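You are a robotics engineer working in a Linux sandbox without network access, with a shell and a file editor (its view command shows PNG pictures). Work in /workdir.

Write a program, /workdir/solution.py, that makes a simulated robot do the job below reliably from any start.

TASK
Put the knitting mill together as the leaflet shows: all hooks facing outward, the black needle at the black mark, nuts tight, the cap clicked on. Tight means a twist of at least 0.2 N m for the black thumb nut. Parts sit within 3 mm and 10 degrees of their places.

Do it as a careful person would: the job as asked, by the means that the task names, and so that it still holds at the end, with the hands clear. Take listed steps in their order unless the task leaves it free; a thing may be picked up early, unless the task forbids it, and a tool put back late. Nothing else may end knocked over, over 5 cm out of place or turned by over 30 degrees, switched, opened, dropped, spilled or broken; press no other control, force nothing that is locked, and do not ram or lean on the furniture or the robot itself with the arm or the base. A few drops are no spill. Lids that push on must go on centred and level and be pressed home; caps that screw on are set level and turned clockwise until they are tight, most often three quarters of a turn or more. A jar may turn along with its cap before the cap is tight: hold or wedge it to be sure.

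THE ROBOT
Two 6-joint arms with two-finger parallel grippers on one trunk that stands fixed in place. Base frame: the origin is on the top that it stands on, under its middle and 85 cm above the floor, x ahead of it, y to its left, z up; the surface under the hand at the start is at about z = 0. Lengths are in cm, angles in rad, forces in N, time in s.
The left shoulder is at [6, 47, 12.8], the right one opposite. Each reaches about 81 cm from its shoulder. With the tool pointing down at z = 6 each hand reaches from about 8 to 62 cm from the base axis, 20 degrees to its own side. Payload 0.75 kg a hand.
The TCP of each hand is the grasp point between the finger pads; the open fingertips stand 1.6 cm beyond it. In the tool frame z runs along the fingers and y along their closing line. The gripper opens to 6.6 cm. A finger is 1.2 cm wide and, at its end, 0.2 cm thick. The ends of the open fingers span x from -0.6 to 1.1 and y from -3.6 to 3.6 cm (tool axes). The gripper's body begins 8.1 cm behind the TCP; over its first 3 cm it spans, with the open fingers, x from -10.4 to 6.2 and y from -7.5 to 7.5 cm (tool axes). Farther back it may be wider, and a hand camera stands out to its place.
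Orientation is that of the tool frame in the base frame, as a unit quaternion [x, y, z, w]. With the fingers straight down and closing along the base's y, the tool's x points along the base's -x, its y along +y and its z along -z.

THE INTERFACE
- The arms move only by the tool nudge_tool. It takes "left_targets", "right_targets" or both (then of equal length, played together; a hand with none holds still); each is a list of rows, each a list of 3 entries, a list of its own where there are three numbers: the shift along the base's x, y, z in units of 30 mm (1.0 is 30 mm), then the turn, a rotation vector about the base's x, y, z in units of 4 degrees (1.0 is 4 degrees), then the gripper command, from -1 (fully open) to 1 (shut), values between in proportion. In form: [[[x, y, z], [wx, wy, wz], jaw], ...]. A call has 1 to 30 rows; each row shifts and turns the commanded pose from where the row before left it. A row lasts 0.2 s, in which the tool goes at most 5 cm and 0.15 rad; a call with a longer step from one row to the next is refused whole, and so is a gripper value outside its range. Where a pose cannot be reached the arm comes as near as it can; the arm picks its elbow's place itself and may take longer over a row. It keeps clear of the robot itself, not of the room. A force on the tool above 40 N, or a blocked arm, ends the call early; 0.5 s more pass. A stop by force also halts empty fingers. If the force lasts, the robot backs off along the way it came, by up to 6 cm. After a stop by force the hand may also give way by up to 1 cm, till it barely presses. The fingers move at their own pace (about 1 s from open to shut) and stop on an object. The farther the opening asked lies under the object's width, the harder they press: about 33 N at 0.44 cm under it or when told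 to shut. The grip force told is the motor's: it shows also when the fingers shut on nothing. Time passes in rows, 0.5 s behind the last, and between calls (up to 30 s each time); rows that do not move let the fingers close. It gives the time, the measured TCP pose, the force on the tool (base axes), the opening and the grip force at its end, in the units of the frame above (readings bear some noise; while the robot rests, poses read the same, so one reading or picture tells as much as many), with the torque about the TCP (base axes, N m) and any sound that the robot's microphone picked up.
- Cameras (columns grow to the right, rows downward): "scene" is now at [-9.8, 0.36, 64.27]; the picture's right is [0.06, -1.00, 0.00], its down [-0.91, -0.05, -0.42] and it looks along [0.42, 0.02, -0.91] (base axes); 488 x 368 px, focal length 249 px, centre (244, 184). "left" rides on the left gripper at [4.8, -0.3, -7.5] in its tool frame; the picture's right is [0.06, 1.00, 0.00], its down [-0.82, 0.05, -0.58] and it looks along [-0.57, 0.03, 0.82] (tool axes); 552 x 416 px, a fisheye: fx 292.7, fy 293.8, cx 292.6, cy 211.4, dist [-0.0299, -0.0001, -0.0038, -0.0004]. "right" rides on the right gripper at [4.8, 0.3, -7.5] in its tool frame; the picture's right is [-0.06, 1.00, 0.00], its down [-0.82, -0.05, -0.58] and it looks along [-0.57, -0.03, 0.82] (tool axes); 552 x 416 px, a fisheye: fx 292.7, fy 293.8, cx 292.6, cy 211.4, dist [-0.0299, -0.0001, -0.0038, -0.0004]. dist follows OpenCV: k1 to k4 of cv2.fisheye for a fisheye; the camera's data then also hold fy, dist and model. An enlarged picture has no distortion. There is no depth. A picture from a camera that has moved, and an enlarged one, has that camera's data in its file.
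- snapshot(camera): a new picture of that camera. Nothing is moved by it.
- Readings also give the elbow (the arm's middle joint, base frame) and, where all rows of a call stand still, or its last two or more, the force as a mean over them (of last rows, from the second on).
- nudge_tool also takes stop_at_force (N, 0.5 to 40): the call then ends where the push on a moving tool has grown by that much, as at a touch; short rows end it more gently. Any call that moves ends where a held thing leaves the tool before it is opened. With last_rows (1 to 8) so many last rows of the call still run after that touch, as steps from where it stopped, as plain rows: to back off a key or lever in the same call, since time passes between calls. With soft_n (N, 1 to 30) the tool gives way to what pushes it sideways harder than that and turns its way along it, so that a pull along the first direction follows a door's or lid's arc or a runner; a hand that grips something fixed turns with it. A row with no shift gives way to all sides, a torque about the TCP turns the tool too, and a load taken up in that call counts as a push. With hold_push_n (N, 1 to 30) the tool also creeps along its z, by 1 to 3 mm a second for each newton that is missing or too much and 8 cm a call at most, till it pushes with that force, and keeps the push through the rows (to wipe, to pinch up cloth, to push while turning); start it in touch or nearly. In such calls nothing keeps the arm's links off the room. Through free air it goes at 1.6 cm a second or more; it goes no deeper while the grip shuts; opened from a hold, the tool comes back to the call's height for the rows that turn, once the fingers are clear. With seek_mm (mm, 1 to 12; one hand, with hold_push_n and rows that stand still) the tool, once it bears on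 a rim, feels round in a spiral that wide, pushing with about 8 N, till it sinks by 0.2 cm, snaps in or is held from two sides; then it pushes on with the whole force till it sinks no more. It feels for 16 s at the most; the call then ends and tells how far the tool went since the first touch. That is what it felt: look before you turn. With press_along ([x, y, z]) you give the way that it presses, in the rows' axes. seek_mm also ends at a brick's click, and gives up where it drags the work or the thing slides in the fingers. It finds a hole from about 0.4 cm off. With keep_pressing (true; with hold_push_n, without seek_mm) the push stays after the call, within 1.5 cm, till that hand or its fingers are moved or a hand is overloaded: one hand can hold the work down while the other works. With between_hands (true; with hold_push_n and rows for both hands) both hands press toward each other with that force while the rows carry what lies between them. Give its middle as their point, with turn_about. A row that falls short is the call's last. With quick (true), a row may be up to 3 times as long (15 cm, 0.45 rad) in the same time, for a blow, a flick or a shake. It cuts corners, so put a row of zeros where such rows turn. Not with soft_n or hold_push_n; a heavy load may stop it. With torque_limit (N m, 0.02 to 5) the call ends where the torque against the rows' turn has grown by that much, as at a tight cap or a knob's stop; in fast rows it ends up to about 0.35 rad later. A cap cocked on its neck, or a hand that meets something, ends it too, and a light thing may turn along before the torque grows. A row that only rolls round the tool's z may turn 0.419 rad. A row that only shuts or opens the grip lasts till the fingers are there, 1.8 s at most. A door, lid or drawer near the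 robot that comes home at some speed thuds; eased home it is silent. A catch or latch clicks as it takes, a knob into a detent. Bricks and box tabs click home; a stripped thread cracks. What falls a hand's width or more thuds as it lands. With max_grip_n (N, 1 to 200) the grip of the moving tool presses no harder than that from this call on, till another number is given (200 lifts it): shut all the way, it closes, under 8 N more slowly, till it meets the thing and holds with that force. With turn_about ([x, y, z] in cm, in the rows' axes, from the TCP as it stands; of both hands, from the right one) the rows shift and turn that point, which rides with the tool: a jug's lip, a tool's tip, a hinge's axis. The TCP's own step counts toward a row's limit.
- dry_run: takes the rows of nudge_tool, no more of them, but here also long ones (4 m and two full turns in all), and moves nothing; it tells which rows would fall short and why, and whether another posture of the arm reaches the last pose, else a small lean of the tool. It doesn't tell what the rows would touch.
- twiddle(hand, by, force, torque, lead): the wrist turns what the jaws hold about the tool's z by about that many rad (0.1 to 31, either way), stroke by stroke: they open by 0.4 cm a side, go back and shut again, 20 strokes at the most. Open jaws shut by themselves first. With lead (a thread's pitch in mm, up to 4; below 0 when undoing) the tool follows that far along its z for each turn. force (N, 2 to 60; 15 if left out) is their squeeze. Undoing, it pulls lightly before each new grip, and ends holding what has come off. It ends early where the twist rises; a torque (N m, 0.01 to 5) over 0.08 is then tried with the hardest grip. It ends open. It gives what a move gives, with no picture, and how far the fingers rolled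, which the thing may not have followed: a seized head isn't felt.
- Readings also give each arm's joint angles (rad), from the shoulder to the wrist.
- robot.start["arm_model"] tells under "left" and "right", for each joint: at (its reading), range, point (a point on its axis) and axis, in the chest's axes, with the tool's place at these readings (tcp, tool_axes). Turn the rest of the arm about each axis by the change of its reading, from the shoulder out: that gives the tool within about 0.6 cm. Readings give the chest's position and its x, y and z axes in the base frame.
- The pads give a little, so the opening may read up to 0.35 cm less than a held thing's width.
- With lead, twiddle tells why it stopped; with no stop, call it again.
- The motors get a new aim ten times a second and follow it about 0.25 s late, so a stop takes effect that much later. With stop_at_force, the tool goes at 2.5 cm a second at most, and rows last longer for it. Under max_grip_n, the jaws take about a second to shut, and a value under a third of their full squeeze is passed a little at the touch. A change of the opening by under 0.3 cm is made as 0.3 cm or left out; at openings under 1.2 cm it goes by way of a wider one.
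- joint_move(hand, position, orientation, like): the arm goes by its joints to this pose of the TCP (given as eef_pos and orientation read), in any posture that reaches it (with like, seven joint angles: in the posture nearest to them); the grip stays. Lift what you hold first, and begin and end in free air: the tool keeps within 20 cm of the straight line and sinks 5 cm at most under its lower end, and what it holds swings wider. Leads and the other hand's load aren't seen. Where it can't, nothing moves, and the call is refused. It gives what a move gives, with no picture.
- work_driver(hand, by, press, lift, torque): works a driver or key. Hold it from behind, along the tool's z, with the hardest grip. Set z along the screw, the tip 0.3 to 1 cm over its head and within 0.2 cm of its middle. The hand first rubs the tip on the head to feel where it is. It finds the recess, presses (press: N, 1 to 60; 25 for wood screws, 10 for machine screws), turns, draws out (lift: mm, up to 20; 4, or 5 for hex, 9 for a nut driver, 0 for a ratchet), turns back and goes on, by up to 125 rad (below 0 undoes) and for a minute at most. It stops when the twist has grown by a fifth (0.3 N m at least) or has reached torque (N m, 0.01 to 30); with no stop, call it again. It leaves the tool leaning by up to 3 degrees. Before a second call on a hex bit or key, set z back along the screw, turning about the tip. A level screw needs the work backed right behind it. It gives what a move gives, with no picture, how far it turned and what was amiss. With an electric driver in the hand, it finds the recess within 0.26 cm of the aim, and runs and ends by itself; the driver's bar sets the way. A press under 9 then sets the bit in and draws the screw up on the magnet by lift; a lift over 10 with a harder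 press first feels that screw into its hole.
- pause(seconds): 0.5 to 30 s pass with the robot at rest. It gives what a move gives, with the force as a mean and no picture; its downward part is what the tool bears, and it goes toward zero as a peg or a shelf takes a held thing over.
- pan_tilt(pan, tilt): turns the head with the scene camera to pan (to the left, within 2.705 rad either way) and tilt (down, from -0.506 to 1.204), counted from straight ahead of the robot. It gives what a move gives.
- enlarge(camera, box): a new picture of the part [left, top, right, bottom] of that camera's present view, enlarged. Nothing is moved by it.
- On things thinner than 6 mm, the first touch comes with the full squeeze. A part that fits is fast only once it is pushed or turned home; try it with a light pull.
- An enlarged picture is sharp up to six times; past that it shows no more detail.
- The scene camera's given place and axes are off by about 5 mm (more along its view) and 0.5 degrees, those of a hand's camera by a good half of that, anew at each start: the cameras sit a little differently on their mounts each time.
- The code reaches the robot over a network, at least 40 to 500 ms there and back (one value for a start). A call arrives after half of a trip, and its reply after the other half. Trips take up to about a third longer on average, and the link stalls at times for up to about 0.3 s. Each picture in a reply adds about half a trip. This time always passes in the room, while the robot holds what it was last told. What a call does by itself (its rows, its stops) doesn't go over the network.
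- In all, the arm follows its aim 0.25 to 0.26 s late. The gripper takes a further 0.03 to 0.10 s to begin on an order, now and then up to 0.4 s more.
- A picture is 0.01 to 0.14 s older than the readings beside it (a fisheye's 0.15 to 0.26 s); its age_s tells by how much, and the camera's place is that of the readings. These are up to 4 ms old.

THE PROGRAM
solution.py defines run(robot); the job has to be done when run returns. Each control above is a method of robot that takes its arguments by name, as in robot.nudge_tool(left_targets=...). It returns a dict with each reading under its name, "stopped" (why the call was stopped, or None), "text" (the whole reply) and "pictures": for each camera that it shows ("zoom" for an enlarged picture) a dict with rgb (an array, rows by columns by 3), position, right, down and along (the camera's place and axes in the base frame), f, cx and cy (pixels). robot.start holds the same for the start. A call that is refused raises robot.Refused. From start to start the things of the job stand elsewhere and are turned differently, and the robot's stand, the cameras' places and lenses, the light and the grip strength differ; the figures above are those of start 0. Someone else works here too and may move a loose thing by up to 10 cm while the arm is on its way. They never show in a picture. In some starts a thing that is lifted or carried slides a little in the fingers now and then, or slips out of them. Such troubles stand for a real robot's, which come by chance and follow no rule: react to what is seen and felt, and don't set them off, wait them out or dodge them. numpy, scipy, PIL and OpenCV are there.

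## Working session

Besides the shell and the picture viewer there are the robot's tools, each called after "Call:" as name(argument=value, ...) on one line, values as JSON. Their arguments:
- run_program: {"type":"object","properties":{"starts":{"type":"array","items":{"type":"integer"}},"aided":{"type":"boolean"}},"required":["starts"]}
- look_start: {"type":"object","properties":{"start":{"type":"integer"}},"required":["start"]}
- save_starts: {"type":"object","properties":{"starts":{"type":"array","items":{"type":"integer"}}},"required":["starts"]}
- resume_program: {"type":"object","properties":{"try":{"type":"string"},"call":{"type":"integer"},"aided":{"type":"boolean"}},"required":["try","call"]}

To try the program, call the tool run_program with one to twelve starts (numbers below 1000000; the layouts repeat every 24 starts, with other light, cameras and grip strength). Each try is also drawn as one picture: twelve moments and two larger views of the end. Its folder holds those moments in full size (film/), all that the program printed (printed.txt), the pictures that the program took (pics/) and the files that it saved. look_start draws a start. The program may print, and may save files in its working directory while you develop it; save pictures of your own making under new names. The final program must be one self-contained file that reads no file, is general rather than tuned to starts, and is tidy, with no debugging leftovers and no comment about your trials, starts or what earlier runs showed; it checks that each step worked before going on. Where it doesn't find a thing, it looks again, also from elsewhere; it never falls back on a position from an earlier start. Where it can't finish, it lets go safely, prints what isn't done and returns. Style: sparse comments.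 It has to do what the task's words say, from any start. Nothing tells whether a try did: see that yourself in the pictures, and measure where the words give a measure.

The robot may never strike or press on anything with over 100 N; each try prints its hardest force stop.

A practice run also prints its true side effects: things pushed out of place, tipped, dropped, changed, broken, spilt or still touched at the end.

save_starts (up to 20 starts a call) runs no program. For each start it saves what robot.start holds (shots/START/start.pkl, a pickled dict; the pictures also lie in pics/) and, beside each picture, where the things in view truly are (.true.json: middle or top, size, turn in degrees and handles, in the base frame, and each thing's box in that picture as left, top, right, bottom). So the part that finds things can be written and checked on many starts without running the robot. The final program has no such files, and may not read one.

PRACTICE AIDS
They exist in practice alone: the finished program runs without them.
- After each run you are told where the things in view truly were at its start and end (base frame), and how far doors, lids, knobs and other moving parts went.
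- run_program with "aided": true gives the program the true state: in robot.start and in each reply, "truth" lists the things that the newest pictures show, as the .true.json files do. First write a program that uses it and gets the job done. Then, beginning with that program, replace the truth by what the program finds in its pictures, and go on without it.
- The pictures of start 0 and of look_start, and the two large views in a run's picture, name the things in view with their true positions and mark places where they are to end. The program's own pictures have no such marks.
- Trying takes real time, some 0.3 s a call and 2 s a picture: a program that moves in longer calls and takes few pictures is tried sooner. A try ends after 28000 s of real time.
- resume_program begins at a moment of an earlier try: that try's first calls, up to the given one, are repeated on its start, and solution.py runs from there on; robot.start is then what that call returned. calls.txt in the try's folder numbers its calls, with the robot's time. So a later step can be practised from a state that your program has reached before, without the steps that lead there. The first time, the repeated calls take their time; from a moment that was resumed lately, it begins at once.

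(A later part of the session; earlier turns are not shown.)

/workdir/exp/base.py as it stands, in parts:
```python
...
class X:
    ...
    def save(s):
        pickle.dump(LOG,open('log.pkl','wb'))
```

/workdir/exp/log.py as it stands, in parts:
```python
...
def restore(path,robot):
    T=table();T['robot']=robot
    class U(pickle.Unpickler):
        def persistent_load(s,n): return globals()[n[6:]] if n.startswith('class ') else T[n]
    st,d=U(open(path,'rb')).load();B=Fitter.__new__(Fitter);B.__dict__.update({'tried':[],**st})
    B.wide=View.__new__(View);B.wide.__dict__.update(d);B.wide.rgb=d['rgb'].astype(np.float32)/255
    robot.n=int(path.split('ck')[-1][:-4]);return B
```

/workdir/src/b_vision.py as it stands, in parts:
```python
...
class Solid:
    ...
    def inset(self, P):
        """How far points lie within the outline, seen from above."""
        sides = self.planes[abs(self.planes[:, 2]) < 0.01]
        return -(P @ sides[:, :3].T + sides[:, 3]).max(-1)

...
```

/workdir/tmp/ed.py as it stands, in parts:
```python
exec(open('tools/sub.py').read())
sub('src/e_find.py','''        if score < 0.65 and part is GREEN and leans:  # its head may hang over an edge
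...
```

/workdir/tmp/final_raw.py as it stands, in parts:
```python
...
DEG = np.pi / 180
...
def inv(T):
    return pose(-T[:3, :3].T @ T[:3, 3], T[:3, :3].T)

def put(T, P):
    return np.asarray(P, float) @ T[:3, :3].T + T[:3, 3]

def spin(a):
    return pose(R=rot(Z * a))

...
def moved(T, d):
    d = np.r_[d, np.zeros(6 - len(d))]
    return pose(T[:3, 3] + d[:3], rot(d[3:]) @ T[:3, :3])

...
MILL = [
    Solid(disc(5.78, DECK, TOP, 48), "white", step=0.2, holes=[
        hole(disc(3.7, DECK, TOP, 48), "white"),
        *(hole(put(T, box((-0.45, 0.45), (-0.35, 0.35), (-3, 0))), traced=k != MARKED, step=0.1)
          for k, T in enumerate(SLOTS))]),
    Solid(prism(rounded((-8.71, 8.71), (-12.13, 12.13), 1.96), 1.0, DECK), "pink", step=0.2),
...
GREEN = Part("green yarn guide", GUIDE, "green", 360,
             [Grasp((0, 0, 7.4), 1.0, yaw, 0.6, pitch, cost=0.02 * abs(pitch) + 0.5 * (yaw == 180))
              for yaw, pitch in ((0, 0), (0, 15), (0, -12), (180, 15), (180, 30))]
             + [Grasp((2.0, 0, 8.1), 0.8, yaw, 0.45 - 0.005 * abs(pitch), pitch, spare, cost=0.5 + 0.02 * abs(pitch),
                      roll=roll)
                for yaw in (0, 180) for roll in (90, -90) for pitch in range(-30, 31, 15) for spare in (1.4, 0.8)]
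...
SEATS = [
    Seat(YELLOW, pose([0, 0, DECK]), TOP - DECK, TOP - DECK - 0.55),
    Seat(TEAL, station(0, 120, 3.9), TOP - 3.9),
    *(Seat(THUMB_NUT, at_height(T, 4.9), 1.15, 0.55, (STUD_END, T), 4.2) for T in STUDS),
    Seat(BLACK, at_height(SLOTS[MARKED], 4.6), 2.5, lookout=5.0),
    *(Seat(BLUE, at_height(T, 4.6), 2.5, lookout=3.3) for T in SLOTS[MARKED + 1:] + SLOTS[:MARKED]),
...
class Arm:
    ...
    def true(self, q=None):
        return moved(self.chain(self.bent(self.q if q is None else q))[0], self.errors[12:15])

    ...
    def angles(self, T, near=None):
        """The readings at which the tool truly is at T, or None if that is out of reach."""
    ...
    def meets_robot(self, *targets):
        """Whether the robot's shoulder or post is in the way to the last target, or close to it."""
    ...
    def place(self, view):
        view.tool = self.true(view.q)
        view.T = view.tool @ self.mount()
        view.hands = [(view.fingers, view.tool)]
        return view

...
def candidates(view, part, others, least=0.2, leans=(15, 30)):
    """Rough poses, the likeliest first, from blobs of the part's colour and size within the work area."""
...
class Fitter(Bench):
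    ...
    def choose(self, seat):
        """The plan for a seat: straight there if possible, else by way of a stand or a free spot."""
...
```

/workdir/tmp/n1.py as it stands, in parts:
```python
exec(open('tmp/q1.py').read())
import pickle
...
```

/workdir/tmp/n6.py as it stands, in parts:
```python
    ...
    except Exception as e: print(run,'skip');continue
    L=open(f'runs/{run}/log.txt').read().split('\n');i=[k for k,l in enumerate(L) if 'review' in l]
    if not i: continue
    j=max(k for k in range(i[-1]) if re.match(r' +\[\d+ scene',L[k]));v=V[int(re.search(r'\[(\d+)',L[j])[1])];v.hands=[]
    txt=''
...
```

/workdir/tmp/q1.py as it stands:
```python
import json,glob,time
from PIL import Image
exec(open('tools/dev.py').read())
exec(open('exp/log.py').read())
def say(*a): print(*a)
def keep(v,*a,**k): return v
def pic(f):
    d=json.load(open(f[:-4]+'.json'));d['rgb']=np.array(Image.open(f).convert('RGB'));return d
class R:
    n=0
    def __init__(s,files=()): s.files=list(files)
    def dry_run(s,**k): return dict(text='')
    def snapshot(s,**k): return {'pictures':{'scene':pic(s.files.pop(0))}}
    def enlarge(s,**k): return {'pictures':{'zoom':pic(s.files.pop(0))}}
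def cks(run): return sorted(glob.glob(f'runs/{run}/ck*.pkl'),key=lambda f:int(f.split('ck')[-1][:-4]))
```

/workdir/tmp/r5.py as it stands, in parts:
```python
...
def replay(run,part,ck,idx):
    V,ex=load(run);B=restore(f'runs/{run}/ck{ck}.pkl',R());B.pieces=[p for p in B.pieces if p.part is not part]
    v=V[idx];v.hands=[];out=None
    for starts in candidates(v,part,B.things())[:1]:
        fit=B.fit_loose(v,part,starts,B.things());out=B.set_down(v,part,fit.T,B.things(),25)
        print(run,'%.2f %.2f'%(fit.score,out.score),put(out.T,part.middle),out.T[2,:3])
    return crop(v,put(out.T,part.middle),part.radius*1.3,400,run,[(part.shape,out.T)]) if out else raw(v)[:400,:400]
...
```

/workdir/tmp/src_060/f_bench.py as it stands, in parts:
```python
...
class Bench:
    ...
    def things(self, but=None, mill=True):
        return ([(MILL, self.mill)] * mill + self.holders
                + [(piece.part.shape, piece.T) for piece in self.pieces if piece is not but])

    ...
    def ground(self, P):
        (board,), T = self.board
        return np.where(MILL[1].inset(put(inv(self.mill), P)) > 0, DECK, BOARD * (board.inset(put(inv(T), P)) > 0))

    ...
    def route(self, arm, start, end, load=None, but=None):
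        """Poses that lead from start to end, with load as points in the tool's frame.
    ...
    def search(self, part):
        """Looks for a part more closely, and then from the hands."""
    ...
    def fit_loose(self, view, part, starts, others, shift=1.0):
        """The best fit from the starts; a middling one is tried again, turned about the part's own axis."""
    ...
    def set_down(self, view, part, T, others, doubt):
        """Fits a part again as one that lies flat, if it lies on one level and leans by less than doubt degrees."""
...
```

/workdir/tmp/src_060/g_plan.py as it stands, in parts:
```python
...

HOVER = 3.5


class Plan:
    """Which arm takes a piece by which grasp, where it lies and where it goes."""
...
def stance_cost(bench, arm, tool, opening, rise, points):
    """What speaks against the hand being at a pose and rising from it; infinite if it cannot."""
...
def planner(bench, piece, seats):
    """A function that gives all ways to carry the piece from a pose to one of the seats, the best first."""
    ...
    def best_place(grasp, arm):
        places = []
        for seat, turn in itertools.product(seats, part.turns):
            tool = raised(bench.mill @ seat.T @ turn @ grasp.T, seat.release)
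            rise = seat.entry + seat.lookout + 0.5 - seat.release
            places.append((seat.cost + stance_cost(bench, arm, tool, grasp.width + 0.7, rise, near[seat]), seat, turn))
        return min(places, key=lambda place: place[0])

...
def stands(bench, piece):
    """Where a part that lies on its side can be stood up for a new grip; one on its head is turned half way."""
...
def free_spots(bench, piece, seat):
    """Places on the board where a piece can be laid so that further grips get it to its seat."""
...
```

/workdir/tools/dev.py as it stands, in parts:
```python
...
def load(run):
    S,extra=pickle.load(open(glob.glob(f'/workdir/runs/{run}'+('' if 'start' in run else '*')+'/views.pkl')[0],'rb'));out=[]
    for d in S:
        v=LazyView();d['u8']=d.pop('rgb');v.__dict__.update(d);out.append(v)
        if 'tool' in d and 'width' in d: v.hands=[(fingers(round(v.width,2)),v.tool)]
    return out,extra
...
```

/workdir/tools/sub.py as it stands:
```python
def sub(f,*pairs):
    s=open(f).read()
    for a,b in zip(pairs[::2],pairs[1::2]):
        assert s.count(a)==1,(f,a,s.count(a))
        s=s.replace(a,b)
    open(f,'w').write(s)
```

View /workdir/runs/061_start130/film.png

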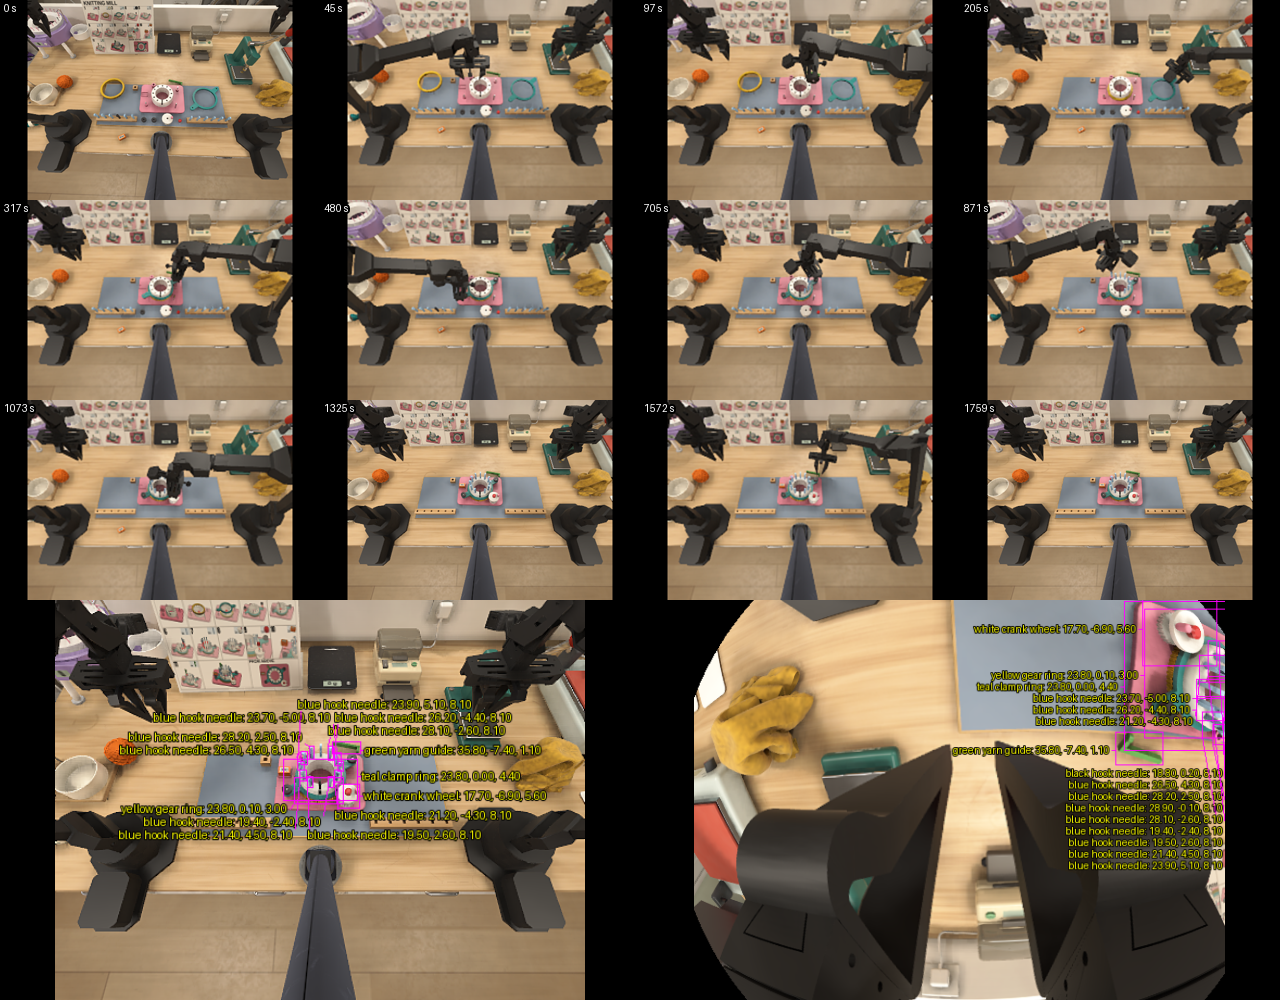

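```bash
cd /workdir && grep '^!!' runs/061_start130/log.txt | cut -c1-420; n=$(grep -n "== 0 green" runs/061_start130/log.txt | head -1 | cut -d: -f1); sed -n "$n,+14p" runs/061_start130/log.txt | cut -c1-160; sed -n '711,900p' runs/061_start130/log.txt | grep -E "==|inspect|spot|width|!!|ck seat" | cut -c1-130; for r in runs/*_start{10,34,58,82,106}; do [ -f $r/log.txt ] && echo $r && grep -E "== .*green|^!!" $r/log.txt | cut -c1-130 | head -6; done | tail -50
```

```text
!! the right arm was stopped on its way: None t 1186.7 call 676 [[], ['right hand out of reach, approached as far as the arm can: row 7 (row 7: the arm would mee']]
!! the green yarn guide was missed t 1261.6 call 701 [[], []]
!! the green yarn guide was missed t 1316.1 call 717 [[], []]
!! the right arm was stopped on its way: None t 1463.2 call 742 [[], ['right hand out of reach, approached as far as the arm can: row 6 (row 6: the arm would mee']]
!! the right arm was stopped on its way: None t 1589.0 call 773 [[], ['right hand out of reach, approached as far as the arm can: row 19 (row 19: the arm would m']]
!! the right arm was stopped on its way: None t 1720.8 call 807 [[], ['right hand out of reach, approached as far as the arm can: row 6 (row 6: the arm would mee']]
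== 0 green yarn guide right cost 8.37 t 115.8 call 49 staged yaw/lean [(81, 24), (180, 20)]
   spun 0.58 against 0.58 [-0.  -0.6  0.  -0.4  0.   0.1]
   spun 0.65 against 0.66 [ 0.5 -1.7  0.3 -0.4 -0.1  1.7]
  leaning 0.66 against 0.58
   spun 0.64 against 0.65 [ 0.1 -0.4  0.  -0.1 -0.   0.3]
   spun 0.82 against 0.55 [  1.3  -1.5  -2.2  -0.6   0.7 179.1]
   spun 0.82 against 0.83 [-0.  0. -0.  0. -0.  0.]
  rival 0.83 against 0.65
  inspect 0.83 0.50 0.93 [  6.7  -1.4 -15.    8.4  39.5  -0.1]
# ck seat 0 call 51
== 0 yellow gear ring left cost 0.32 t 151.2 call 51  yaw/lean [(-50, 0), (-130, 0)]
  leaning 0.82 against 0.82
  inspect 0.81 0.47 0.97 [ 2.1  0.8 -1.3 -0.4  0.6 -0. ]
    sink 0.9 [[-1.3, -0.7, 9.7]] [ 0.2  0.1 -0.1]
    sink 0.0 [[0.9, 1.2, 1.0]] [-0.2 -0.   0.4]
== 19 green yarn guide right cost 7.35 t 1325.0 call 727 staged yaw/lean [(82, 31), (-56, 60)]
  inspect 0.57 0.31 0.73 [ 0.2 -8.5 13.1  0.3 -2.6  0.3]
# ck seat 19 call 729
== 19 green yarn guide right cost 6.66 t 1364.4 call 729 staged yaw/lean [(-98, 24), (124, 70)]
  inspect 0.89 0.60 0.98 [  5.    7.6 -26.4   6.1  37.5  -0.4]
# ck seat 19 call 732
== 19 green yarn guide right cost 6.81 t 1404.5 call 732 staged yaw/lean [(167, 27), (89, 0)]
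  inspect 0.98 0.94 1.00 [ 0.6 -0.4  0.7  1.  -0.4 -0. ]
  width 0.77 [ 0.5 -0.3 -0.  -0.   0.3 -0.2]
!! the right arm was stopped on its way: None t 1463.2 call 742 [[], ['right hand out of reach, approached as far as the arm can: 
# ck seat 19 call 742
  spot green yarn guide 0.96 [35.65 -7.78  0.87]
# ck seat 19 call 762
== 19 green yarn guide right cost 6.88 t 1493.2 call 762 staged yaw/lean [(-100, 22), (124, 70)]
  inspect 0.91 0.60 0.99 [  5.4  -0.6 -13.3   6.1  33.8  -0.5]
# ck seat 19 call 764
== 19 green yarn guide right cost 7.19 t 1534.2 call 764 staged yaw/lean [(-14, 26), (-136, 0)]
  inspect 0.83 0.51 0.95 [ 0.1 -0.4  1.1  0.5 -1.2  0.2]
  width 0.77 [-0.3  0.9 -0.3  0.3  0.1 -0.1]
!! the right arm was stopped on its way: None t 1589.0 call 773 [[], ['right hand out of reach, approached as far as the arm can: 
# ck seat 19 call 773
  spot green yarn guide 0.96 [35.76 -7.76  0.86]
# ck seat 19 call 795
== 19 green yarn guide right cost 7.22 t 1620.6 call 795 staged yaw/lean [(-100, 22), (124, 70)]
  inspect 0.89 0.58 0.99 [  5.1  -0.5 -13.3   6.1  33.6  -0.5]
# ck seat 19 call 797
== 19 green yarn guide right cost 7.20 t 1661.4 call 797 staged yaw/lean [(165, 41), (89, 15)]
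  inspect 0.92 0.86 0.88 [ 0.7 -0.8  0.6  1.7  0.9 -0. ]
  width 0.77 [ 0.4 -0.6 -1.4  0.2  0.2 -0.2]
!! the right arm was stopped on its way: None t 1720.8 call 807 [[], ['right hand out of reach, approached as far as the arm can: 
# ck seat 19 call 807
  spot green yarn guide 0.95 [35.89 -7.66  0.86]
# ck seat 19 call 829
!! no grip is found for the yellow gear ring t 101.6 call 81 [[], []]
!! no grip is found for the yellow gear ring t 101.6 call 92 [[], []]
runs/025_start10
== 19 green yarn guide right cost 7.26 t 1059.6 call 658 staged yaw/lean [(-99, 23), (124, 70)]
!! no grip is found for the green yarn guide t 1102.8 call 662 [[], []]
== 19 green yarn guide right cost 7.51 t 1143.5 call 673 staged yaw/lean [(-99, 22), (124, 70)]
!! no grip is found for the green yarn guide t 1185.2 call 676 [[], []]
== 19 green yarn guide right cost 7.51 t 1221.2 call 687 staged yaw/lean [(-99, 23), (124, 70)]
== 19 green yarn guide right cost 8.84 t 1263.6 call 690 staged yaw/lean [(-112, 32), (124, 70)]
runs/036_start10
!! dropped t 122.4 call 58 [[], []]
!! the yellow gear ring is not where it was t 170.3 call 109 [[], []]
!! no yellow gear ring is to be seen t 239.7 call 174 [[], []]
!! no yellow gear ring is to be seen t 314.3 call 235 [[], []]
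!! no yellow gear ring is to be seen t 386.6 call 296 [[], []]
runs/037_start10
!! dropped t 124.5 call 58 [[], []]
runs/051_start10
!! dropped t 129.1 call 60 [[], []]
!! the right hand met something on its way down t 215.6 call 95 [[], ['right hand out of reach, approached as far as the arm can: 
!! the white crank wheel was missed t 315.0 call 164 [[], []]
!! the white crank wheel was missed t 387.0 call 232 [[], []]
!! the white crank wheel slipped from the fingers t 464.1 call 265 [[], ['stopped in row 3 (right hand): the held thing left the t
runs/055_start10
== 19 green yarn guide right cost 5.53 t 112.8 call 48 staged yaw/lean [(82, 32), (-55, 60)]
== 19 green yarn guide right cost 4.10 t 124.8 call 50 staged yaw/lean [(76, 40), (-55, 50)]
== 19 green yarn guide right cost 8.45 t 139.5 call 52 staged yaw/lean [(-13, 14), (45, 15)]
== DROP green yarn guide [22.62 11.26] 0 0.6 [22.53 11.58  5.89]
!! dropped t 195.8 call 64 [[], []]
!! the right hand met something on its way down t 448.7 call 108 [[], ['stopped in row 3 (right hand): the force on the tool passe
runs/059_start10
== 0 green yarn guide right cost 8.22 t 105.6 call 48 staged yaw/lean [(81, 23), (-180, 20)]
!! dropped t 201.9 call 80 [[], []]
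runs/038_start34
!! the nut is not on its stud t 445.5 call 204 [[], []]
== 19 green yarn guide right cost 7.33 t 1674.7 call 834 staged yaw/lean [(84, 33), (-59, 60)]
== 19 green yarn guide right cost 7.73 t 1717.0 call 837 staged yaw/lean [(96, 53), (-59, 40)]
== 19 green yarn guide right cost 4.41 t 1754.2 call 839  yaw/lean [(-97, 25), (121, 70)]
== 19 green yarn guide right cost 8.74 t 1774.4 call 843 staged yaw/lean [(63, 38), (-59, 60)]
== 19 green yarn guide left cost 1.10 t 1854.2 call 864  yaw/lean [(31, 0), (-149, 0)]
runs/046_start58
== 19 green yarn guide right cost 8.44 t 1395.0 call 658 staged yaw/lean [(82, 32), (-56, 60)]
!! no grip is found for the green yarn guide t 1437.2 call 661 [[], []]
== 19 green yarn guide right cost 6.57 t 1478.2 call 671 staged yaw/lean [(-100, 22), (124, 70)]
== 19 green yarn guide right cost 9.27 t 1523.8 call 673 staged yaw/lean [(57, 46), (-56, 50)]
== 19 green yarn guide left cost 1.02 t 1609.7 call 698  yaw/lean [(34, 0), (-146, 0)]
runs/048_start82
== 19 green yarn guide right cost 10.25 t 1079.5 call 669 staged yaw/lean [(83, 33), (-56, 60)]
== 19 green yarn guide right cost 8.61 t 1119.9 call 672 staged yaw/lean [(57, 47), (-56, 50)]
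== 19 green yarn guide left cost 1.07 t 1187.5 call 696  yaw/lean [(34, 0), (-146, 0)]
```

```bash
cd /workdir && python3 - <<'P'
import glob
from PIL import Image, ImageDraw
run='061_start130'
fs=sorted(glob.glob(f'runs/{run}/pics/*.png'),key=lambda f:int(f.split('/')[-1].split('_')[0]))[3:]
calls=[l.split() for l in open(f'runs/{run}/calls.txt')];pc=[int(c[0]) for c in calls if c[3] in('snapshot','enlarge')]
import json
sel=[(f,c) for f,c in zip(fs,pc) if (49<=c<=54 or c>=665) and json.load(open(f[:-4]+'.json'))['position'][2]<50]
sel+=[(f,c) for f,c in zip(fs,pc) if 690<=c<=695][-1:]
w,h,cols=380,286,4
sh=Image.new('RGB',(w*cols,h*((len(sel)+cols-1)//cols)))
for k,(f,c) in enumerate(sel):
    im=Image.open(f).convert('RGB').resize((w,h),Image.LANCZOS)
    ImageDraw.Draw(im).text((4,4),f.split('/')[-1][:-4]+' call %d'%c,fill=(255,0,255)); sh.paste(im,(w*(k%cols),h*(k//cols)))
sh.save('tmp/m.png')
P
```

```text
(no output)
```

View /workdir/tmp/m.png

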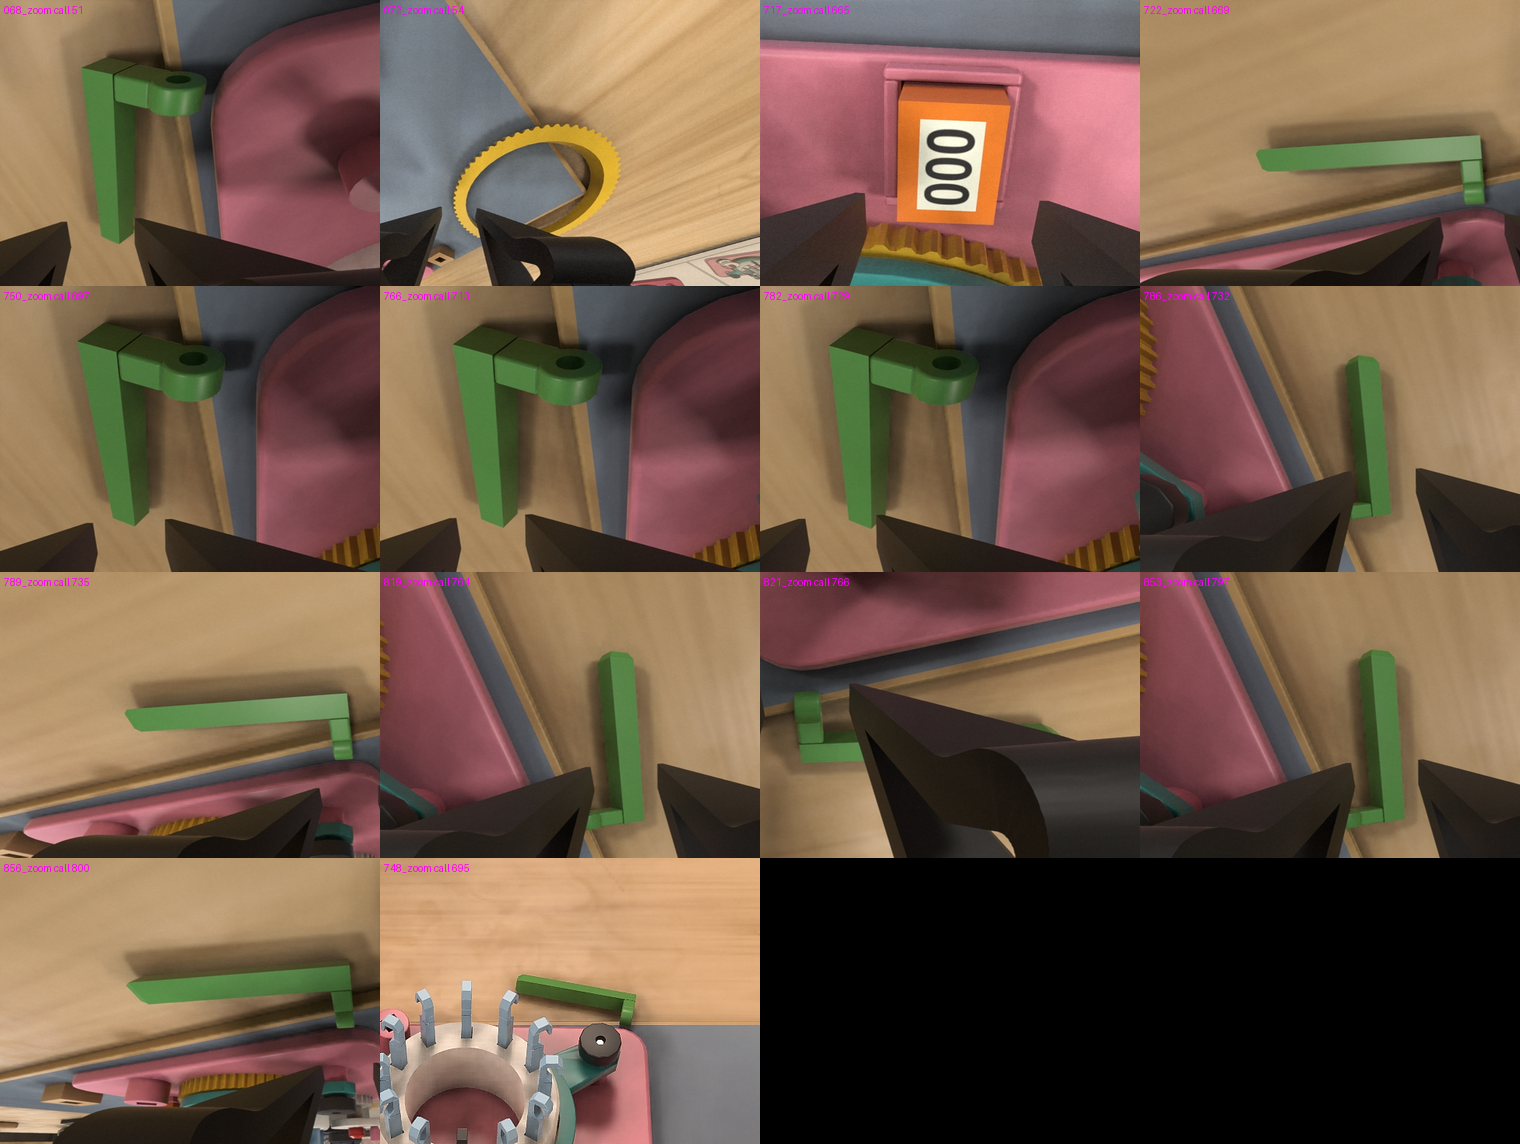

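```bash
cd /workdir && cat exp/e22.py; sed -n '/def restore/,$p' exp/log.py; cat > tmp/g1.py <<'P'
exec(open('tmp/q1.py').read())
run='061_start130'
for ck in (665,732,764):
    B=restore(f'runs/{run}/ck{ck}.pkl',R())
    p=[p for p in B.pieces if p.part is GREEN][0]
    print(ck,put(p.T,GREEN.middle),p.T[2,:3],p.T[:3,3])
    t=time.time();plan=B.choose(SEATS[-1]);print(time.time()-t)
    tool=B.mill@plan.seat.T@plan.turn@plan.grasp.T
    print(plan.arm.side,plan.cost,'seat',put(B.mill@plan.seat.T,GREEN.middle),'tool',tool[:3,3],tool[:3,2],-tool[:3,0],plan.arm.angles(tool))
P
python3 tmp/g1.py 2>&1 | tail -20; grep -h "would m" runs/*/log.txt | sed -E 's/.*(the arm would m.*)/\1/' | sort | uniq -c | sort -rn | head; grep -rh "would meet" runs/*/printed.txt | cut -c1-300 | head -5
```

```text
def body(B,robot):
    B.prepare()
    B.assemble()
    say('DONE',len(B.open_seats()),B.clicked(),'t',robot.t,'calls',robot.n)
    B.scene();B.scene(B.mill[:3,3]+4*Z,4)
run=guarded(body)
def restore(path,robot):
    T=table();T['robot']=robot
    class U(pickle.Unpickler):
        def persistent_load(s,n): return globals()[n[6:]] if n.startswith('class ') else T[n]
    st,d=U(open(path,'rb')).load();B=Fitter.__new__(Fitter);B.__dict__.update({'tried':[],**st})
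    B.wide=View.__new__(View);B.wide.__dict__.update(d);B.wide.rgb=d['rgb'].astype(np.float32)/255
    robot.n=int(path.split('ck')[-1][:-4]);return B
665 [35.41 -7.88  1.07] [ 0.49 -0.87 -0.01] [37.36 -3.98  0.56]
69.62684655189514
right 7.037333947781114 seat [10.13  0.18  1.53] tool [6.32 1.84 2.52] [-0.01 -0.26 -0.97] [ 0.02  0.97 -0.26] [ 1.58  0.78  1.06 -0.02  1.55  0.03]
732 [35.49 -7.78  1.07] [ 0.45 -0.89  0.02] [37.37 -3.86  0.48]
90.47179937362671
right 6.814076274309907 seat [10.13  0.18  1.53] tool [6.32 1.56 2.58] [ 0.  0. -1.] [ 0.02  1.   -0.  ] [ 1.59  0.57  1.41 -0.03  1.14  0.04]
764 [35.7  -7.75  1.08] [ 0.44 -0.9   0.03] [37.62 -3.85  0.48]
95.16181182861328
right 7.185294705603828 seat [10.13  0.18  1.53] tool [7.86 3.33 2.58] [ 0.  0. -1.] [-0.72 -0.69 -0.  ] [ 1.56  0.63  1.3  -0.03  1.19 -2.35]
     13 the arm would mee']]
     10 the arm would meet'], []]
      3 the arm would m']]
      2 the arm would meet the robot's body; short by 0.4 cm and 0.0 rad; no clear posture reaches the last pose from here)
      2 the arm would me'], []]
      1 the arm would meet the robot's body; short by 4.6 cm and 0.07 rad; no clear posture reaches the last pose fr
      1 the arm would meet the robot's body; short by 2.7 cm and 0.035 rad; no clear posture reaches the last pose from here
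      1 the arm would meet the robot's body; short by 2.5 cm and 0.0 rad; no clear posture reaches the last pose from here)
      1 the arm would meet the robot's body; short by 2.2 cm and 0.227 rad; no clear posture reaches the last po
      1 the arm would meet the robot's body; short by 1.9 cm and 0.035 rad; no clear posture reaches the last pose from here)
 counter [ 2.2  34.55  1.5 ] 0 True left hand would fall short: row 1 (row 1: the arm would meet the robot's body; short by 5.3 cm and 0.279 rad; no clear posture reaches the last pose f
 counter [ 2.2  34.55  1.5 ] -90 True left hand would fall short: row 1 (row 1: the arm would meet the robot's body; short by 1.1 cm and 0.0 rad; no clear posture reaches the last pose fro
 counter [ 2.2  34.55  1.5 ] -180 True left hand would fall short: row 1 (row 1: the arm would meet the robot's body; short by 5.3 cm and 0.279 rad; no clear posture reaches the last pose f
 counter [ 2.2  34.55  1.5 ] 90 True left hand would fall short: row 1 (row 1: the arm would meet the robot's body; short by 1.5 cm and 0.157 rad; no clear posture reaches the last pose f
 counter [ 2.6  35.49  1.5 ] 0 True left hand would fall short: row 1 (row 1: the arm would meet the robot's body; short by 6.8 cm and 0.332 rad; no clear posture reaches the last pose f
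```

```bash
cd /workdir && grep -n "def adopt" -A12 src/h_work.py; grep -n "def planner" -A42 src/g_plan.py; grep -n "def set_down" -A22 src/f_bench.py; cat > tmp/g2.py <<'P'
exec(open('tmp/q1.py').read())
import re
def say(*a): pass
for run,ck,idx in (('061_start130',695,58),('061_start130',51,None),('059_start10',None,None),('055_start10',None,None)):
    V,ex=load(run);L=open(f'runs/{run}/log.txt').read().split('\n')
    B=restore(f'runs/{run}/ck{ck}.pkl' if ck else cks(run)[0],R());B.pieces=[p for p in B.pieces if p.part is not GREEN]
    if idx is None:
        j=[k for k,l in enumerate(L) if 'spot green' in l][0];j=max(k for k in range(j) if re.match(r' +\[\d+ scene',L[k]));idx=int(re.search(r'\[(\d+)',L[j])[1])
    v=V[idx];v.hands=[];others=B.things()
    starts=candidates(v,GREEN,others)[0];fit=B.fit_loose(v,GREEN,starts,others)
    def grounded(f):
        corners, ray = put(f.T, GREEN.corners), put(f.T, GREEN.middle) - v.T[:3, 3]
        return moved(f.T, ray / ray[2] * max(0, np.percentile(B.ground(corners) - corners[:, 2], 90)))
    print(run,idx,'first %.2f'%fit.score,fit.T[:3,3],fit.T[2,:3])
    for a in (0,-20,20,-40,40):
        f=B.fit_loose(v,GREEN,[fit.T@spin(a*DEG)],others,.3);T=grounded(f)
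        print('   ',a,'%.2f'%f.score,f.T[:3,3],'->',T[:3,3],T[2,:3],'mid',put(T,[0.2,0,4.8]))
P
python3 tmp/g2.py
```

```text
24:    def adopt(self, plan):
25-        """Takes up a plan, unless the robot's own body is in its way."""
26-        arm, tool = plan.arm, plan.start @ plan.grasp.T
27-        arm.jaw = plan.grasp.opening
28-        if tool[0, 3] < 16 and arm.meets_robot(*self.route(arm, arm.true(), tool)):
29-            say("  meets robot")  #D
30-            return False
31-        self.tried.append(plan)
32-        return True
33-
34-    def choose(self, seat):
35-        """The plan for a seat: straight there if possible, else by way of a stand or a free spot."""
36-        def loose():
50:def planner(bench, piece, seats):
51-    """A function that gives all ways to carry the piece from a pose to one of the seats, the best first."""
52-    part, points = piece.part, bench.obstacles(piece)
53-    own = np.concatenate([s.edges[:, 0] for s in part.shape])
54-    grasps = [grasp for grasp in part.grasps if seats and not (grasp.play and seats[0].entry)
55-              and room(grasp.T, grasp.width + grasp.play + 0.3, own) >= -0.05]
56-
57-    def around(T):
58-        return points[np.linalg.norm(points - put(T, part.middle), axis=1) < 24]
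59-
60-    near = {seat: around(bench.mill @ seat.T) for seat in seats}
61-
62-    @functools.cache
63-    def best_place(grasp, arm):
64-        places = []
65-        for seat, turn in itertools.product(seats, part.turns):
66-            tool = raised(bench.mill @ seat.T @ turn @ grasp.T, seat.release)
67-            rise = seat.entry + seat.lookout + 0.5 - seat.release
68-            places.append((seat.cost + stance_cost(bench, arm, tool, grasp.width + 0.7, rise, near[seat]), seat, turn))
69-        return min(places, key=lambda place: place[0])
70-
71-    def plans(start):
72-        found, beside = [], around(start)
73-        for grasp, arm in itertools.product(grasps, bench.arms):
74-            picks = sorted(((stance_cost(bench, arm, T @ grasp.T, grasp.opening, HOVER, beside), T)
75-                            for T in start @ part.turns), key=lambda pick: pick[0])
76-            if picks[0][0] < np.inf:
77-                more, seat, turn = best_place(grasp, arm)
78-                found += [Plan(grasp.cost + cost + more, arm, piece, grasp, T, seat, turn)
79-                          for cost, T in picks[:3] if cost + more < np.inf]
80-        for plan in found:
81-            plan.cost += 0.6 * sum(map(plan.repeats, bench.tried))
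82-        return sorted(found, key=lambda plan: plan.cost)
83-
84-    return plans
85-
86-
87-def clearings(bench, piece, rest):
88-    """Poses, in the mill's frame, in which a piece can rest like that on an empty part of the board."""
89-    points = put(inv(bench.mill), bench.obstacles(piece))
90-    points = points[points[:, 2] > BOARD + 0.1, :2]
91-    rest = moved(rest, -put(rest, piece.part.middle) * [1, 1, 0])
92-    for xs, ys in ((range(-6, 6), range(18, 30)), (range(-6, 6), range(-29, -17)), (range(-14, -11), range(-4, 5))):
211:    def set_down(self, view, part, T, others, doubt):
212-        """Fits a part again as one that lies flat, if it lies on one level and leans by less than doubt degrees."""
213-        P = put(T, part.corners)
214-        levels = self.ground(P[P[:, 2] < P[:, 2].min() + 0.45 + 0.1 * part.radius])
215-        rest = max(part.rests, key=lambda rest: rest[2, :3] @ T[2, :3])
216-        free = self.fit_loose(view, part, [T], others, 0.3)
217-        corners, ray = put(free.T, part.corners), put(free.T, part.middle) - view.T[:3, 3]
218-        free.T = moved(free.T, ray / ray[2] * max(0, np.percentile(self.ground(corners) - corners[:, 2], 90)))
219-        if abs(levels - np.median(levels)).mean() > 0.1 or rest[2, :3] @ T[2, :3] < np.cos(doubt * DEG):
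220-            return free
221-        flat = spin(rotvec(T[:3, :3] @ rest[:3, :3].T)[2]) @ raised(rest, np.median(levels) - BOARD)
222-        middle = view.on_plane(view.project(put(T, part.middle)), put(flat, part.middle)[2])
223-        flat = moved(flat, middle - put(flat, part.middle))
224-        prior = spread([0.5, 0.5, 0.05], [0.7, 0.7, 5 if part.yaws(flat) else 0.1], pivot=flat[:3, :3] @ part.middle)
225-        fit = best_fit([view], part, [flat], prior, others)
226-        return fit if fit.score > free.score - (0.07 if part.radius > 3 else 0.15) else free
227-
228-    def see_mill(self, arm, *views, rough=False, learn=True):
229-        """Sharpens the arm's calibration on the mill in its views; gives the mill's pose as they show it."""
230-        guess = spot_drum(views[0], heading(self.mill[:3, 0])) if rough else self.mill
231-        if guess is None:
232-            return None
233-        others = self.things(mill=False)
061_start130 58 first 0.96 [37.45 -3.87  1.  ] [-0.12 -0.99 -0.01]
    0 0.97 [37.46 -3.87  0.99] -> [36.81 -3.77  1.88] [-0.15 -0.99 -0.01] mid [35.6  -8.42  1.79]
    -20 0.97 [37.52 -3.88  0.91] -> [37.52 -3.88  0.91] [ 0.39 -0.92 -0.  ] mid [36.29 -8.53  0.98]
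    20 0.95 [37.4  -3.86  1.06] -> [36.77 -3.76  1.92] [-0.21 -0.98 -0.  ] mid [35.54 -8.4   1.87]
    -40 0.98 [37.43 -3.87  1.04] -> [37.43 -3.87  1.04] [ 0.44 -0.9   0.01] mid [36.17 -8.51  1.15]
    40 0.95 [37.31 -3.86  1.19] -> [36.05 -3.65  2.93] [-0.88 -0.47  0.02] mid [34.83 -8.29  2.85]
061_start130 10 first 0.97 [37.39 -3.95  1.09] [-0.16 -0.99 -0.02]
    0 0.97 [37.41 -3.95  1.07] -> [36.7  -3.84  2.04] [-0.19 -0.98 -0.02] mid [35.42 -8.47  1.9 ]
    -20 0.97 [37.56 -3.98  0.87] -> [37.56 -3.98  0.87] [ 0.4  -0.92 -0.01] mid [36.25 -8.6   0.9 ]
    20 0.97 [37.38 -3.95  1.11] -> [36.59 -3.82  2.19] [-0.24 -0.97 -0.03] mid [35.34 -8.45  2.01]
    -40 0.97 [37.41 -3.96  1.08] -> [37.41 -3.96  1.08] [ 0.47 -0.88 -0.  ] mid [36.08 -8.58  1.16]
    40 0.97 [37.32 -3.94  1.19] -> [36.11 -3.74  2.86] [-0.87 -0.49 -0.01] mid [34.89 -8.39  2.62]
059_start10 9 first 0.92 [36.82 -3.06  1.14] [-0.12 -0.99 -0.02]
    0 0.96 [36.83 -3.06  1.12] -> [36.21 -2.96  1.99] [-0.16 -0.99 -0.02] mid [34.95 -7.59  1.85]
    -20 0.92 [36.94 -3.08  0.98] -> [36.94 -3.08  0.98] [ 0.36 -0.93 -0.02] mid [35.65 -7.71  0.97]
    20 0.91 [36.77 -3.05  1.19] -> [36.09 -2.94  2.15] [-0.25 -0.97 -0.02] mid [34.84 -7.57  2.  ]
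    -40 0.97 [36.85 -3.06  1.1 ] -> [36.85 -3.06  1.1 ] [ 0.49 -0.87 -0.  ] mid [35.54 -7.69  1.19]
    40 0.92 [36.72 -3.04  1.29] -> [35.59 -2.86  2.87] [-0.85 -0.52 -0.  ] mid [34.35 -7.5   2.69]
055_start10 9 first 0.91 [36.77 -3.06  1.14] [-0.11 -0.99 -0.01]
    0 0.95 [36.75 -3.05  1.17] -> [36.18 -2.96  1.98] [-0.16 -0.99 -0.02] mid [34.91 -7.59  1.84]
    -20 0.89 [36.87 -3.07  1.01] -> [36.87 -3.07  1.01] [ 0.36 -0.93 -0.01] mid [35.58 -7.7   1.01]
    20 0.89 [36.72 -3.04  1.22] -> [36.08 -2.94  2.12] [-0.25 -0.97 -0.02] mid [34.82 -7.57  1.98]
    -40 0.96 [36.78 -3.06  1.15] -> [36.78 -3.06  1.15] [ 0.49 -0.87 -0.  ] mid [35.48 -7.68  1.22]
    40 0.91 [36.68 -3.05  1.29] -> [35.55 -2.86  2.88] [-0.85 -0.52  0.02] mid [34.25 -7.49  2.78]
```

```bash
cd /workdir && cp -r src tmp/src_061 && python3 - <<'P'
exec(open('tools/sub.py').read())
sub('src/f_bench.py','''        P = put(T, part.corners)
        levels = self.ground''','''        def grounded(T):
            fit = self.fit_loose(view, part, [T], others, 0.3)
            corners, ray = put(fit.T, part.corners), put(fit.T, part.middle) - view.T[:3, 3]
            fit.sunk = max(0, np.percentile(self.ground(corners) - corners[:, 2], 90))
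            fit.T = moved(fit.T, ray / ray[2] * fit.sunk)
            return fit

        free = grounded(T)
        if part is GREEN and free.sunk > 0.4:  # its head may be propped up instead
            free = max([free, *(grounded(T @ spin(a * DEG)) for a in (-40, 40))], key=lambda f: f.score - 0.1 * f.sunk)
        P = put(T, part.corners)
        levels = self.ground''',
'''        free = self.fit_loose(view, part, [T], others, 0.3)
        corners, ray = put(free.T, part.corners), put(free.T, part.middle) - view.T[:3, 3]
        free.T = moved(free.T, ray / ray[2] * max(0, np.percentile(self.ground(corners) - corners[:, 2], 90)))
''','')
sub('src/g_plan.py','''HOVER = 3.5
''','''HOVER = 3.5
CRAMPED = 16  # cm ahead of the robot's post within which its body may be in a hand's way
''','''    def best_place(grasp, arm):
        places = []
''','''    def best_places(grasp, arm):
        """The best place far from the robot's body and the best one near it."""
        places = {}
''','''            places.append((seat.cost + stance_cost(bench, arm, tool, grasp.width + 0.7, rise, near[seat]), seat, turn))
        return min(places, key=lambda place: place[0])
''','''            cost = seat.cost + stance_cost(bench, arm, tool, grasp.width + 0.7, rise, near[seat])
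            places.setdefault(tool[0, 3] < CRAMPED, []).append((cost, seat, turn))
        return [min(group, key=lambda place: place[0]) for group in places.values()]
''','''                more, seat, turn = best_place(grasp, arm)
                found += [Plan(grasp.cost + cost + more, arm, piece, grasp, T, seat, turn)
                          for cost, T in picks[:3] if cost + more < np.inf]
''','''                found += [Plan(grasp.cost + cost + more, arm, piece, grasp, T, seat, turn)
                          for more, seat, turn in best_places(grasp, arm) for cost, T in picks[:3]
                          if cost + more < np.inf]
''')
sub('src/h_work.py','''        arm, tool = plan.arm, plan.start @ plan.grasp.T
        arm.jaw = plan.grasp.opening
        if tool[0, 3] < 16 and arm.meets_robot(*self.route(arm, arm.true(), tool)):
            say("  meets robot")  #D
            return False
''','''        arm = plan.arm
        arm.jaw = plan.grasp.opening
        for tool in (plan.start @ plan.grasp.T, self.mill @ plan.seat.T @ plan.turn @ plan.grasp.T):
            if tool[0, 3] < CRAMPED and arm.meets_robot(*self.route(arm, arm.true(), tool)):
                say("  meets robot", tool[:3, 3])  #D
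                return False
''')
P
cat > tmp/g3.py <<'P'
exec(open('tmp/q1.py').read())
import re
quiet=lambda *a:None
say=quiet
for run,ck,idx in (('061_start130',695,58),('061_start130',51,10),('059_start10',None,9),('055_start10',None,9)):
    V,ex=load(run)
    B=restore(f'runs/{run}/ck{ck}.pkl' if ck else cks(run)[0],R());B.pieces=[p for p in B.pieces if p.part is not GREEN]
    v=V[idx];v.hands=[];others=B.things()
    fit=B.fit_loose(v,GREEN,candidates(v,GREEN,others)[0],others);f=B.set_down(v,GREEN,fit.T,others,25)
    print(run,'%.2f'%f.score,f.T[:3,3],f.T[2,:3],'on base',MILL[1].inset(put(inv(B.mill) @ f.T, GREEN.corners)).max())
B=restore('runs/061_start130/ck665.pkl',R());p=[p for p in B.pieces if p.part is GREEN][0]
for name,seats in (('straight',[SEATS[-1]]),('stands',stands(B,p)),('free',free_spots(B,p,SEATS[-1]))):
    found=planner(B,p,seats)(p.T);print(name,len(seats),len(found))
    if name=='free':
        for s in seats: print('   spot',put(B.mill@s.T,GREEN.middle),'%.2f'%s.cost)
    for plan in found[:25]:
        tool=B.mill@plan.seat.T@plan.turn@plan.grasp.T
        print(' ',plan.arm.side,'%.2f'%plan.cost,'grasp',GREEN.grasps.index(plan.grasp),'seat',put(B.mill@plan.seat.T,GREEN.middle),'tool',tool[:3,3],tool[:3,2])
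P
time python3 tmp/g3.py
```

```text
061_start130 0.98 [37.43 -3.87  1.04] [ 0.44 -0.9   0.01] on base -0.7261489136689594
061_start130 0.97 [37.41 -3.96  1.08] [ 0.47 -0.88 -0.  ] on base -0.2447108029020768
059_start10 0.97 [36.85 -3.06  1.1 ] [ 0.49 -0.87 -0.  ] on base -0.26807442458578734
055_start10 0.96 [36.78 -3.06  1.15] [ 0.49 -0.87 -0.  ] on base -0.2127510608203771
straight 1 0
stands 3 15
  right 9.98 grasp 195 seat [32.37  5.3   6.75] tool [32.3   3.41  8.55] [-0.48  0.72 -0.5 ]
  right 10.15 grasp 196 seat [32.37  5.3   6.75] tool [32.25  3.5   8.49] [-0.48  0.72 -0.5 ]
  right 10.21 grasp 132 seat [32.37  5.3   6.75] tool [32.09  3.74  8.92] [-0.52  0.78 -0.34]
  right 10.64 grasp 212 seat [32.37  5.3   6.75] tool [32.09  3.74  7.32] [-0.52  0.78 -0.34]
  right 10.67 grasp 131 seat [32.37  5.3   6.75] tool [32.15  3.65  8.96] [-0.52  0.78 -0.34]
  right 11.01 grasp 211 seat [32.37  5.3   6.75] tool [32.15  3.65  7.36] [-0.52  0.78 -0.34]
  right 11.13 grasp 51 seat [32.37  5.3   6.75] tool [32.15  3.65  8.16] [-0.52  0.78 -0.34]
  right 11.16 grasp 52 seat [32.37  5.3   6.75] tool [32.09  3.74  8.12] [-0.52  0.78 -0.34]
  right 11.58 grasp 210 seat [32.37  5.3   6.75] tool [32.02  3.84  7.28] [-0.52  0.78 -0.34]
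  right 11.89 grasp 275 seat [32.37  5.3   6.75] tool [32.3   3.41  6.95] [-0.48  0.72 -0.5 ]
  right 12.68 grasp 276 seat [32.37  5.3   6.75] tool [32.25  3.5   6.89] [-0.48  0.72 -0.5 ]
  right 12.81 grasp 50 seat [32.37  5.3   6.75] tool [32.02  3.84  8.08] [-0.52  0.78 -0.34]
  right 12.82 grasp 115 seat [32.37  5.3   6.75] tool [32.3   3.41  7.75] [-0.48  0.72 -0.5 ]
  right 14.71 grasp 116 seat [32.37  5.3   6.75] tool [32.25  3.5   7.69] [-0.48  0.72 -0.5 ]
  right 18.41 grasp 114 seat [32.37  5.3   6.75] tool [32.18  3.6   7.62] [-0.48  0.72 -0.5 ]
free 20 131
   spot [25.85 28.8   1.53] 5.36
   spot [25.85 28.8   1.53] 6.59
   spot [25.85 28.8   1.53] 6.44
   spot [25.85 28.8   1.53] 6.35
   spot [25.85 28.8   1.53] 5.95
   spot [25.85 28.8   1.53] 5.03
   spot [25.85 28.8   1.53] 5.15
   spot [ 28.42 -28.29   1.53] 8.64
   spot [ 28.42 -28.29   1.53] 8.80
   spot [ 28.42 -28.29   1.53] 8.95
   spot [ 28.42 -28.29   1.53] 9.24
   spot [ 28.42 -28.29   1.53] 8.91
   spot [ 28.42 -28.29   1.53] 8.76
   spot [ 28.42 -28.29   1.53] 8.61
   spot [ 28.42 -28.29   1.53] 8.48
   spot [10.13  0.18  1.53] 6.92
   spot [10.13  0.18  1.53] 5.57
   spot [10.13  0.18  1.53] 5.42
   spot [10.13  0.18  1.53] 6.50
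   spot [10.13  0.18  1.53] 16.73
  right 7.04 grasp 7 seat [10.13  0.18  1.53] tool [6.32 1.84 2.52] [-0.01 -0.26 -0.97]
  right 7.34 grasp 8 seat [10.13  0.18  1.53] tool [6.32 1.84 2.52] [-0.01 -0.26 -0.97]
  right 7.49 grasp 31 seat [10.13  0.18  1.53] tool [8.07 3.54 2.72] [-0.19 -0.18 -0.97]
  right 7.79 grasp 32 seat [10.13  0.18  1.53] tool [8.07 3.54 2.72] [-0.19 -0.18 -0.97]
  right 8.57 grasp 33 seat [10.13  0.18  1.53] tool [ 6.53 -1.62  2.76] [ 0.34 -0.36 -0.87]
  right 8.87 grasp 34 seat [10.13  0.18  1.53] tool [ 6.53 -1.62  2.76] [ 0.34 -0.36 -0.87]
  right 10.00 grasp 31 seat [ 28.42 -28.29   1.53] tool [ 30.47 -31.64   2.72] [ 0.19  0.18 -0.97]
  right 10.09 grasp 7 seat [ 28.42 -28.29   1.53] tool [ 32.28 -26.76   2.52] [-0.18  0.19 -0.97]
  right 10.30 grasp 32 seat [ 28.42 -28.29   1.53] tool [ 30.47 -31.64   2.72] [ 0.19  0.18 -0.97]
  right 10.39 grasp 8 seat [ 28.42 -28.29   1.53] tool [ 32.28 -26.76   2.52] [-0.18  0.19 -0.97]
  right 10.45 grasp 33 seat [ 28.42 -28.29   1.53] tool [ 32.01 -26.48   2.76] [-0.34  0.36 -0.87]
  right 10.75 grasp 34 seat [ 28.42 -28.29   1.53] tool [ 32.01 -26.48   2.76] [-0.34  0.36 -0.87]
  right 11.36 grasp 116 seat [10.13  0.18  1.53] tool [ 9.16 -0.89  2.97] [ 0.5  -0.01 -0.87]
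  right 11.38 grasp 112 seat [10.13  0.18  1.53] tool [ 9.44 -0.9   2.94] [ 0.34 -0.01 -0.94]
  right 11.46 grasp 52 seat [10.13  0.18  1.53] tool [ 8.72 -0.88  2.68] [ 0.34 -0.01 -0.94]
  right 11.47 grasp 196 seat [10.13  0.18  1.53] tool [ 8.36 -0.87  2.97] [ 0.5  -0.01 -0.87]
  right 11.49 grasp 192 seat [10.13  0.18  1.53] tool [ 8.64 -0.88  2.94] [ 0.34 -0.01 -0.94]
  right 11.55 grasp 276 seat [10.13  0.18  1.53] tool [ 9.96 -0.91  2.97] [ 0.5  -0.01 -0.87]
  right 11.56 grasp 132 seat [10.13  0.18  1.53] tool [ 7.93 -0.86  2.68] [ 0.34 -0.01 -0.94]
  right 11.57 grasp 272 seat [10.13  0.18  1.53] tool [10.24 -0.92  2.94] [ 0.34 -0.01 -0.94]
  right 11.62 grasp 356 seat [10.13  0.18  1.53] tool [12.55 -0.98  2.97] [ 0.5  -0.01 -0.87]
  right 11.63 grasp 352 seat [10.13  0.18  1.53] tool [12.84 -0.99  2.94] [ 0.34 -0.01 -0.94]
  right 11.66 grasp 212 seat [10.13  0.18  1.53] tool [ 9.52 -0.9   2.68] [ 0.34 -0.01 -0.94]
  right 11.69 grasp 292 seat [10.13  0.18  1.53] tool [10.72 -2.05  2.68] [ 0.24 -0.25 -0.94]
  right 11.71 grasp 48 seat [10.13  0.18  1.53] tool [ 9.17 -0.89  2.73] [ 0.  0. -1.]
real	1m18.736s
user	1m18.758s
sys	0m0.124s
```

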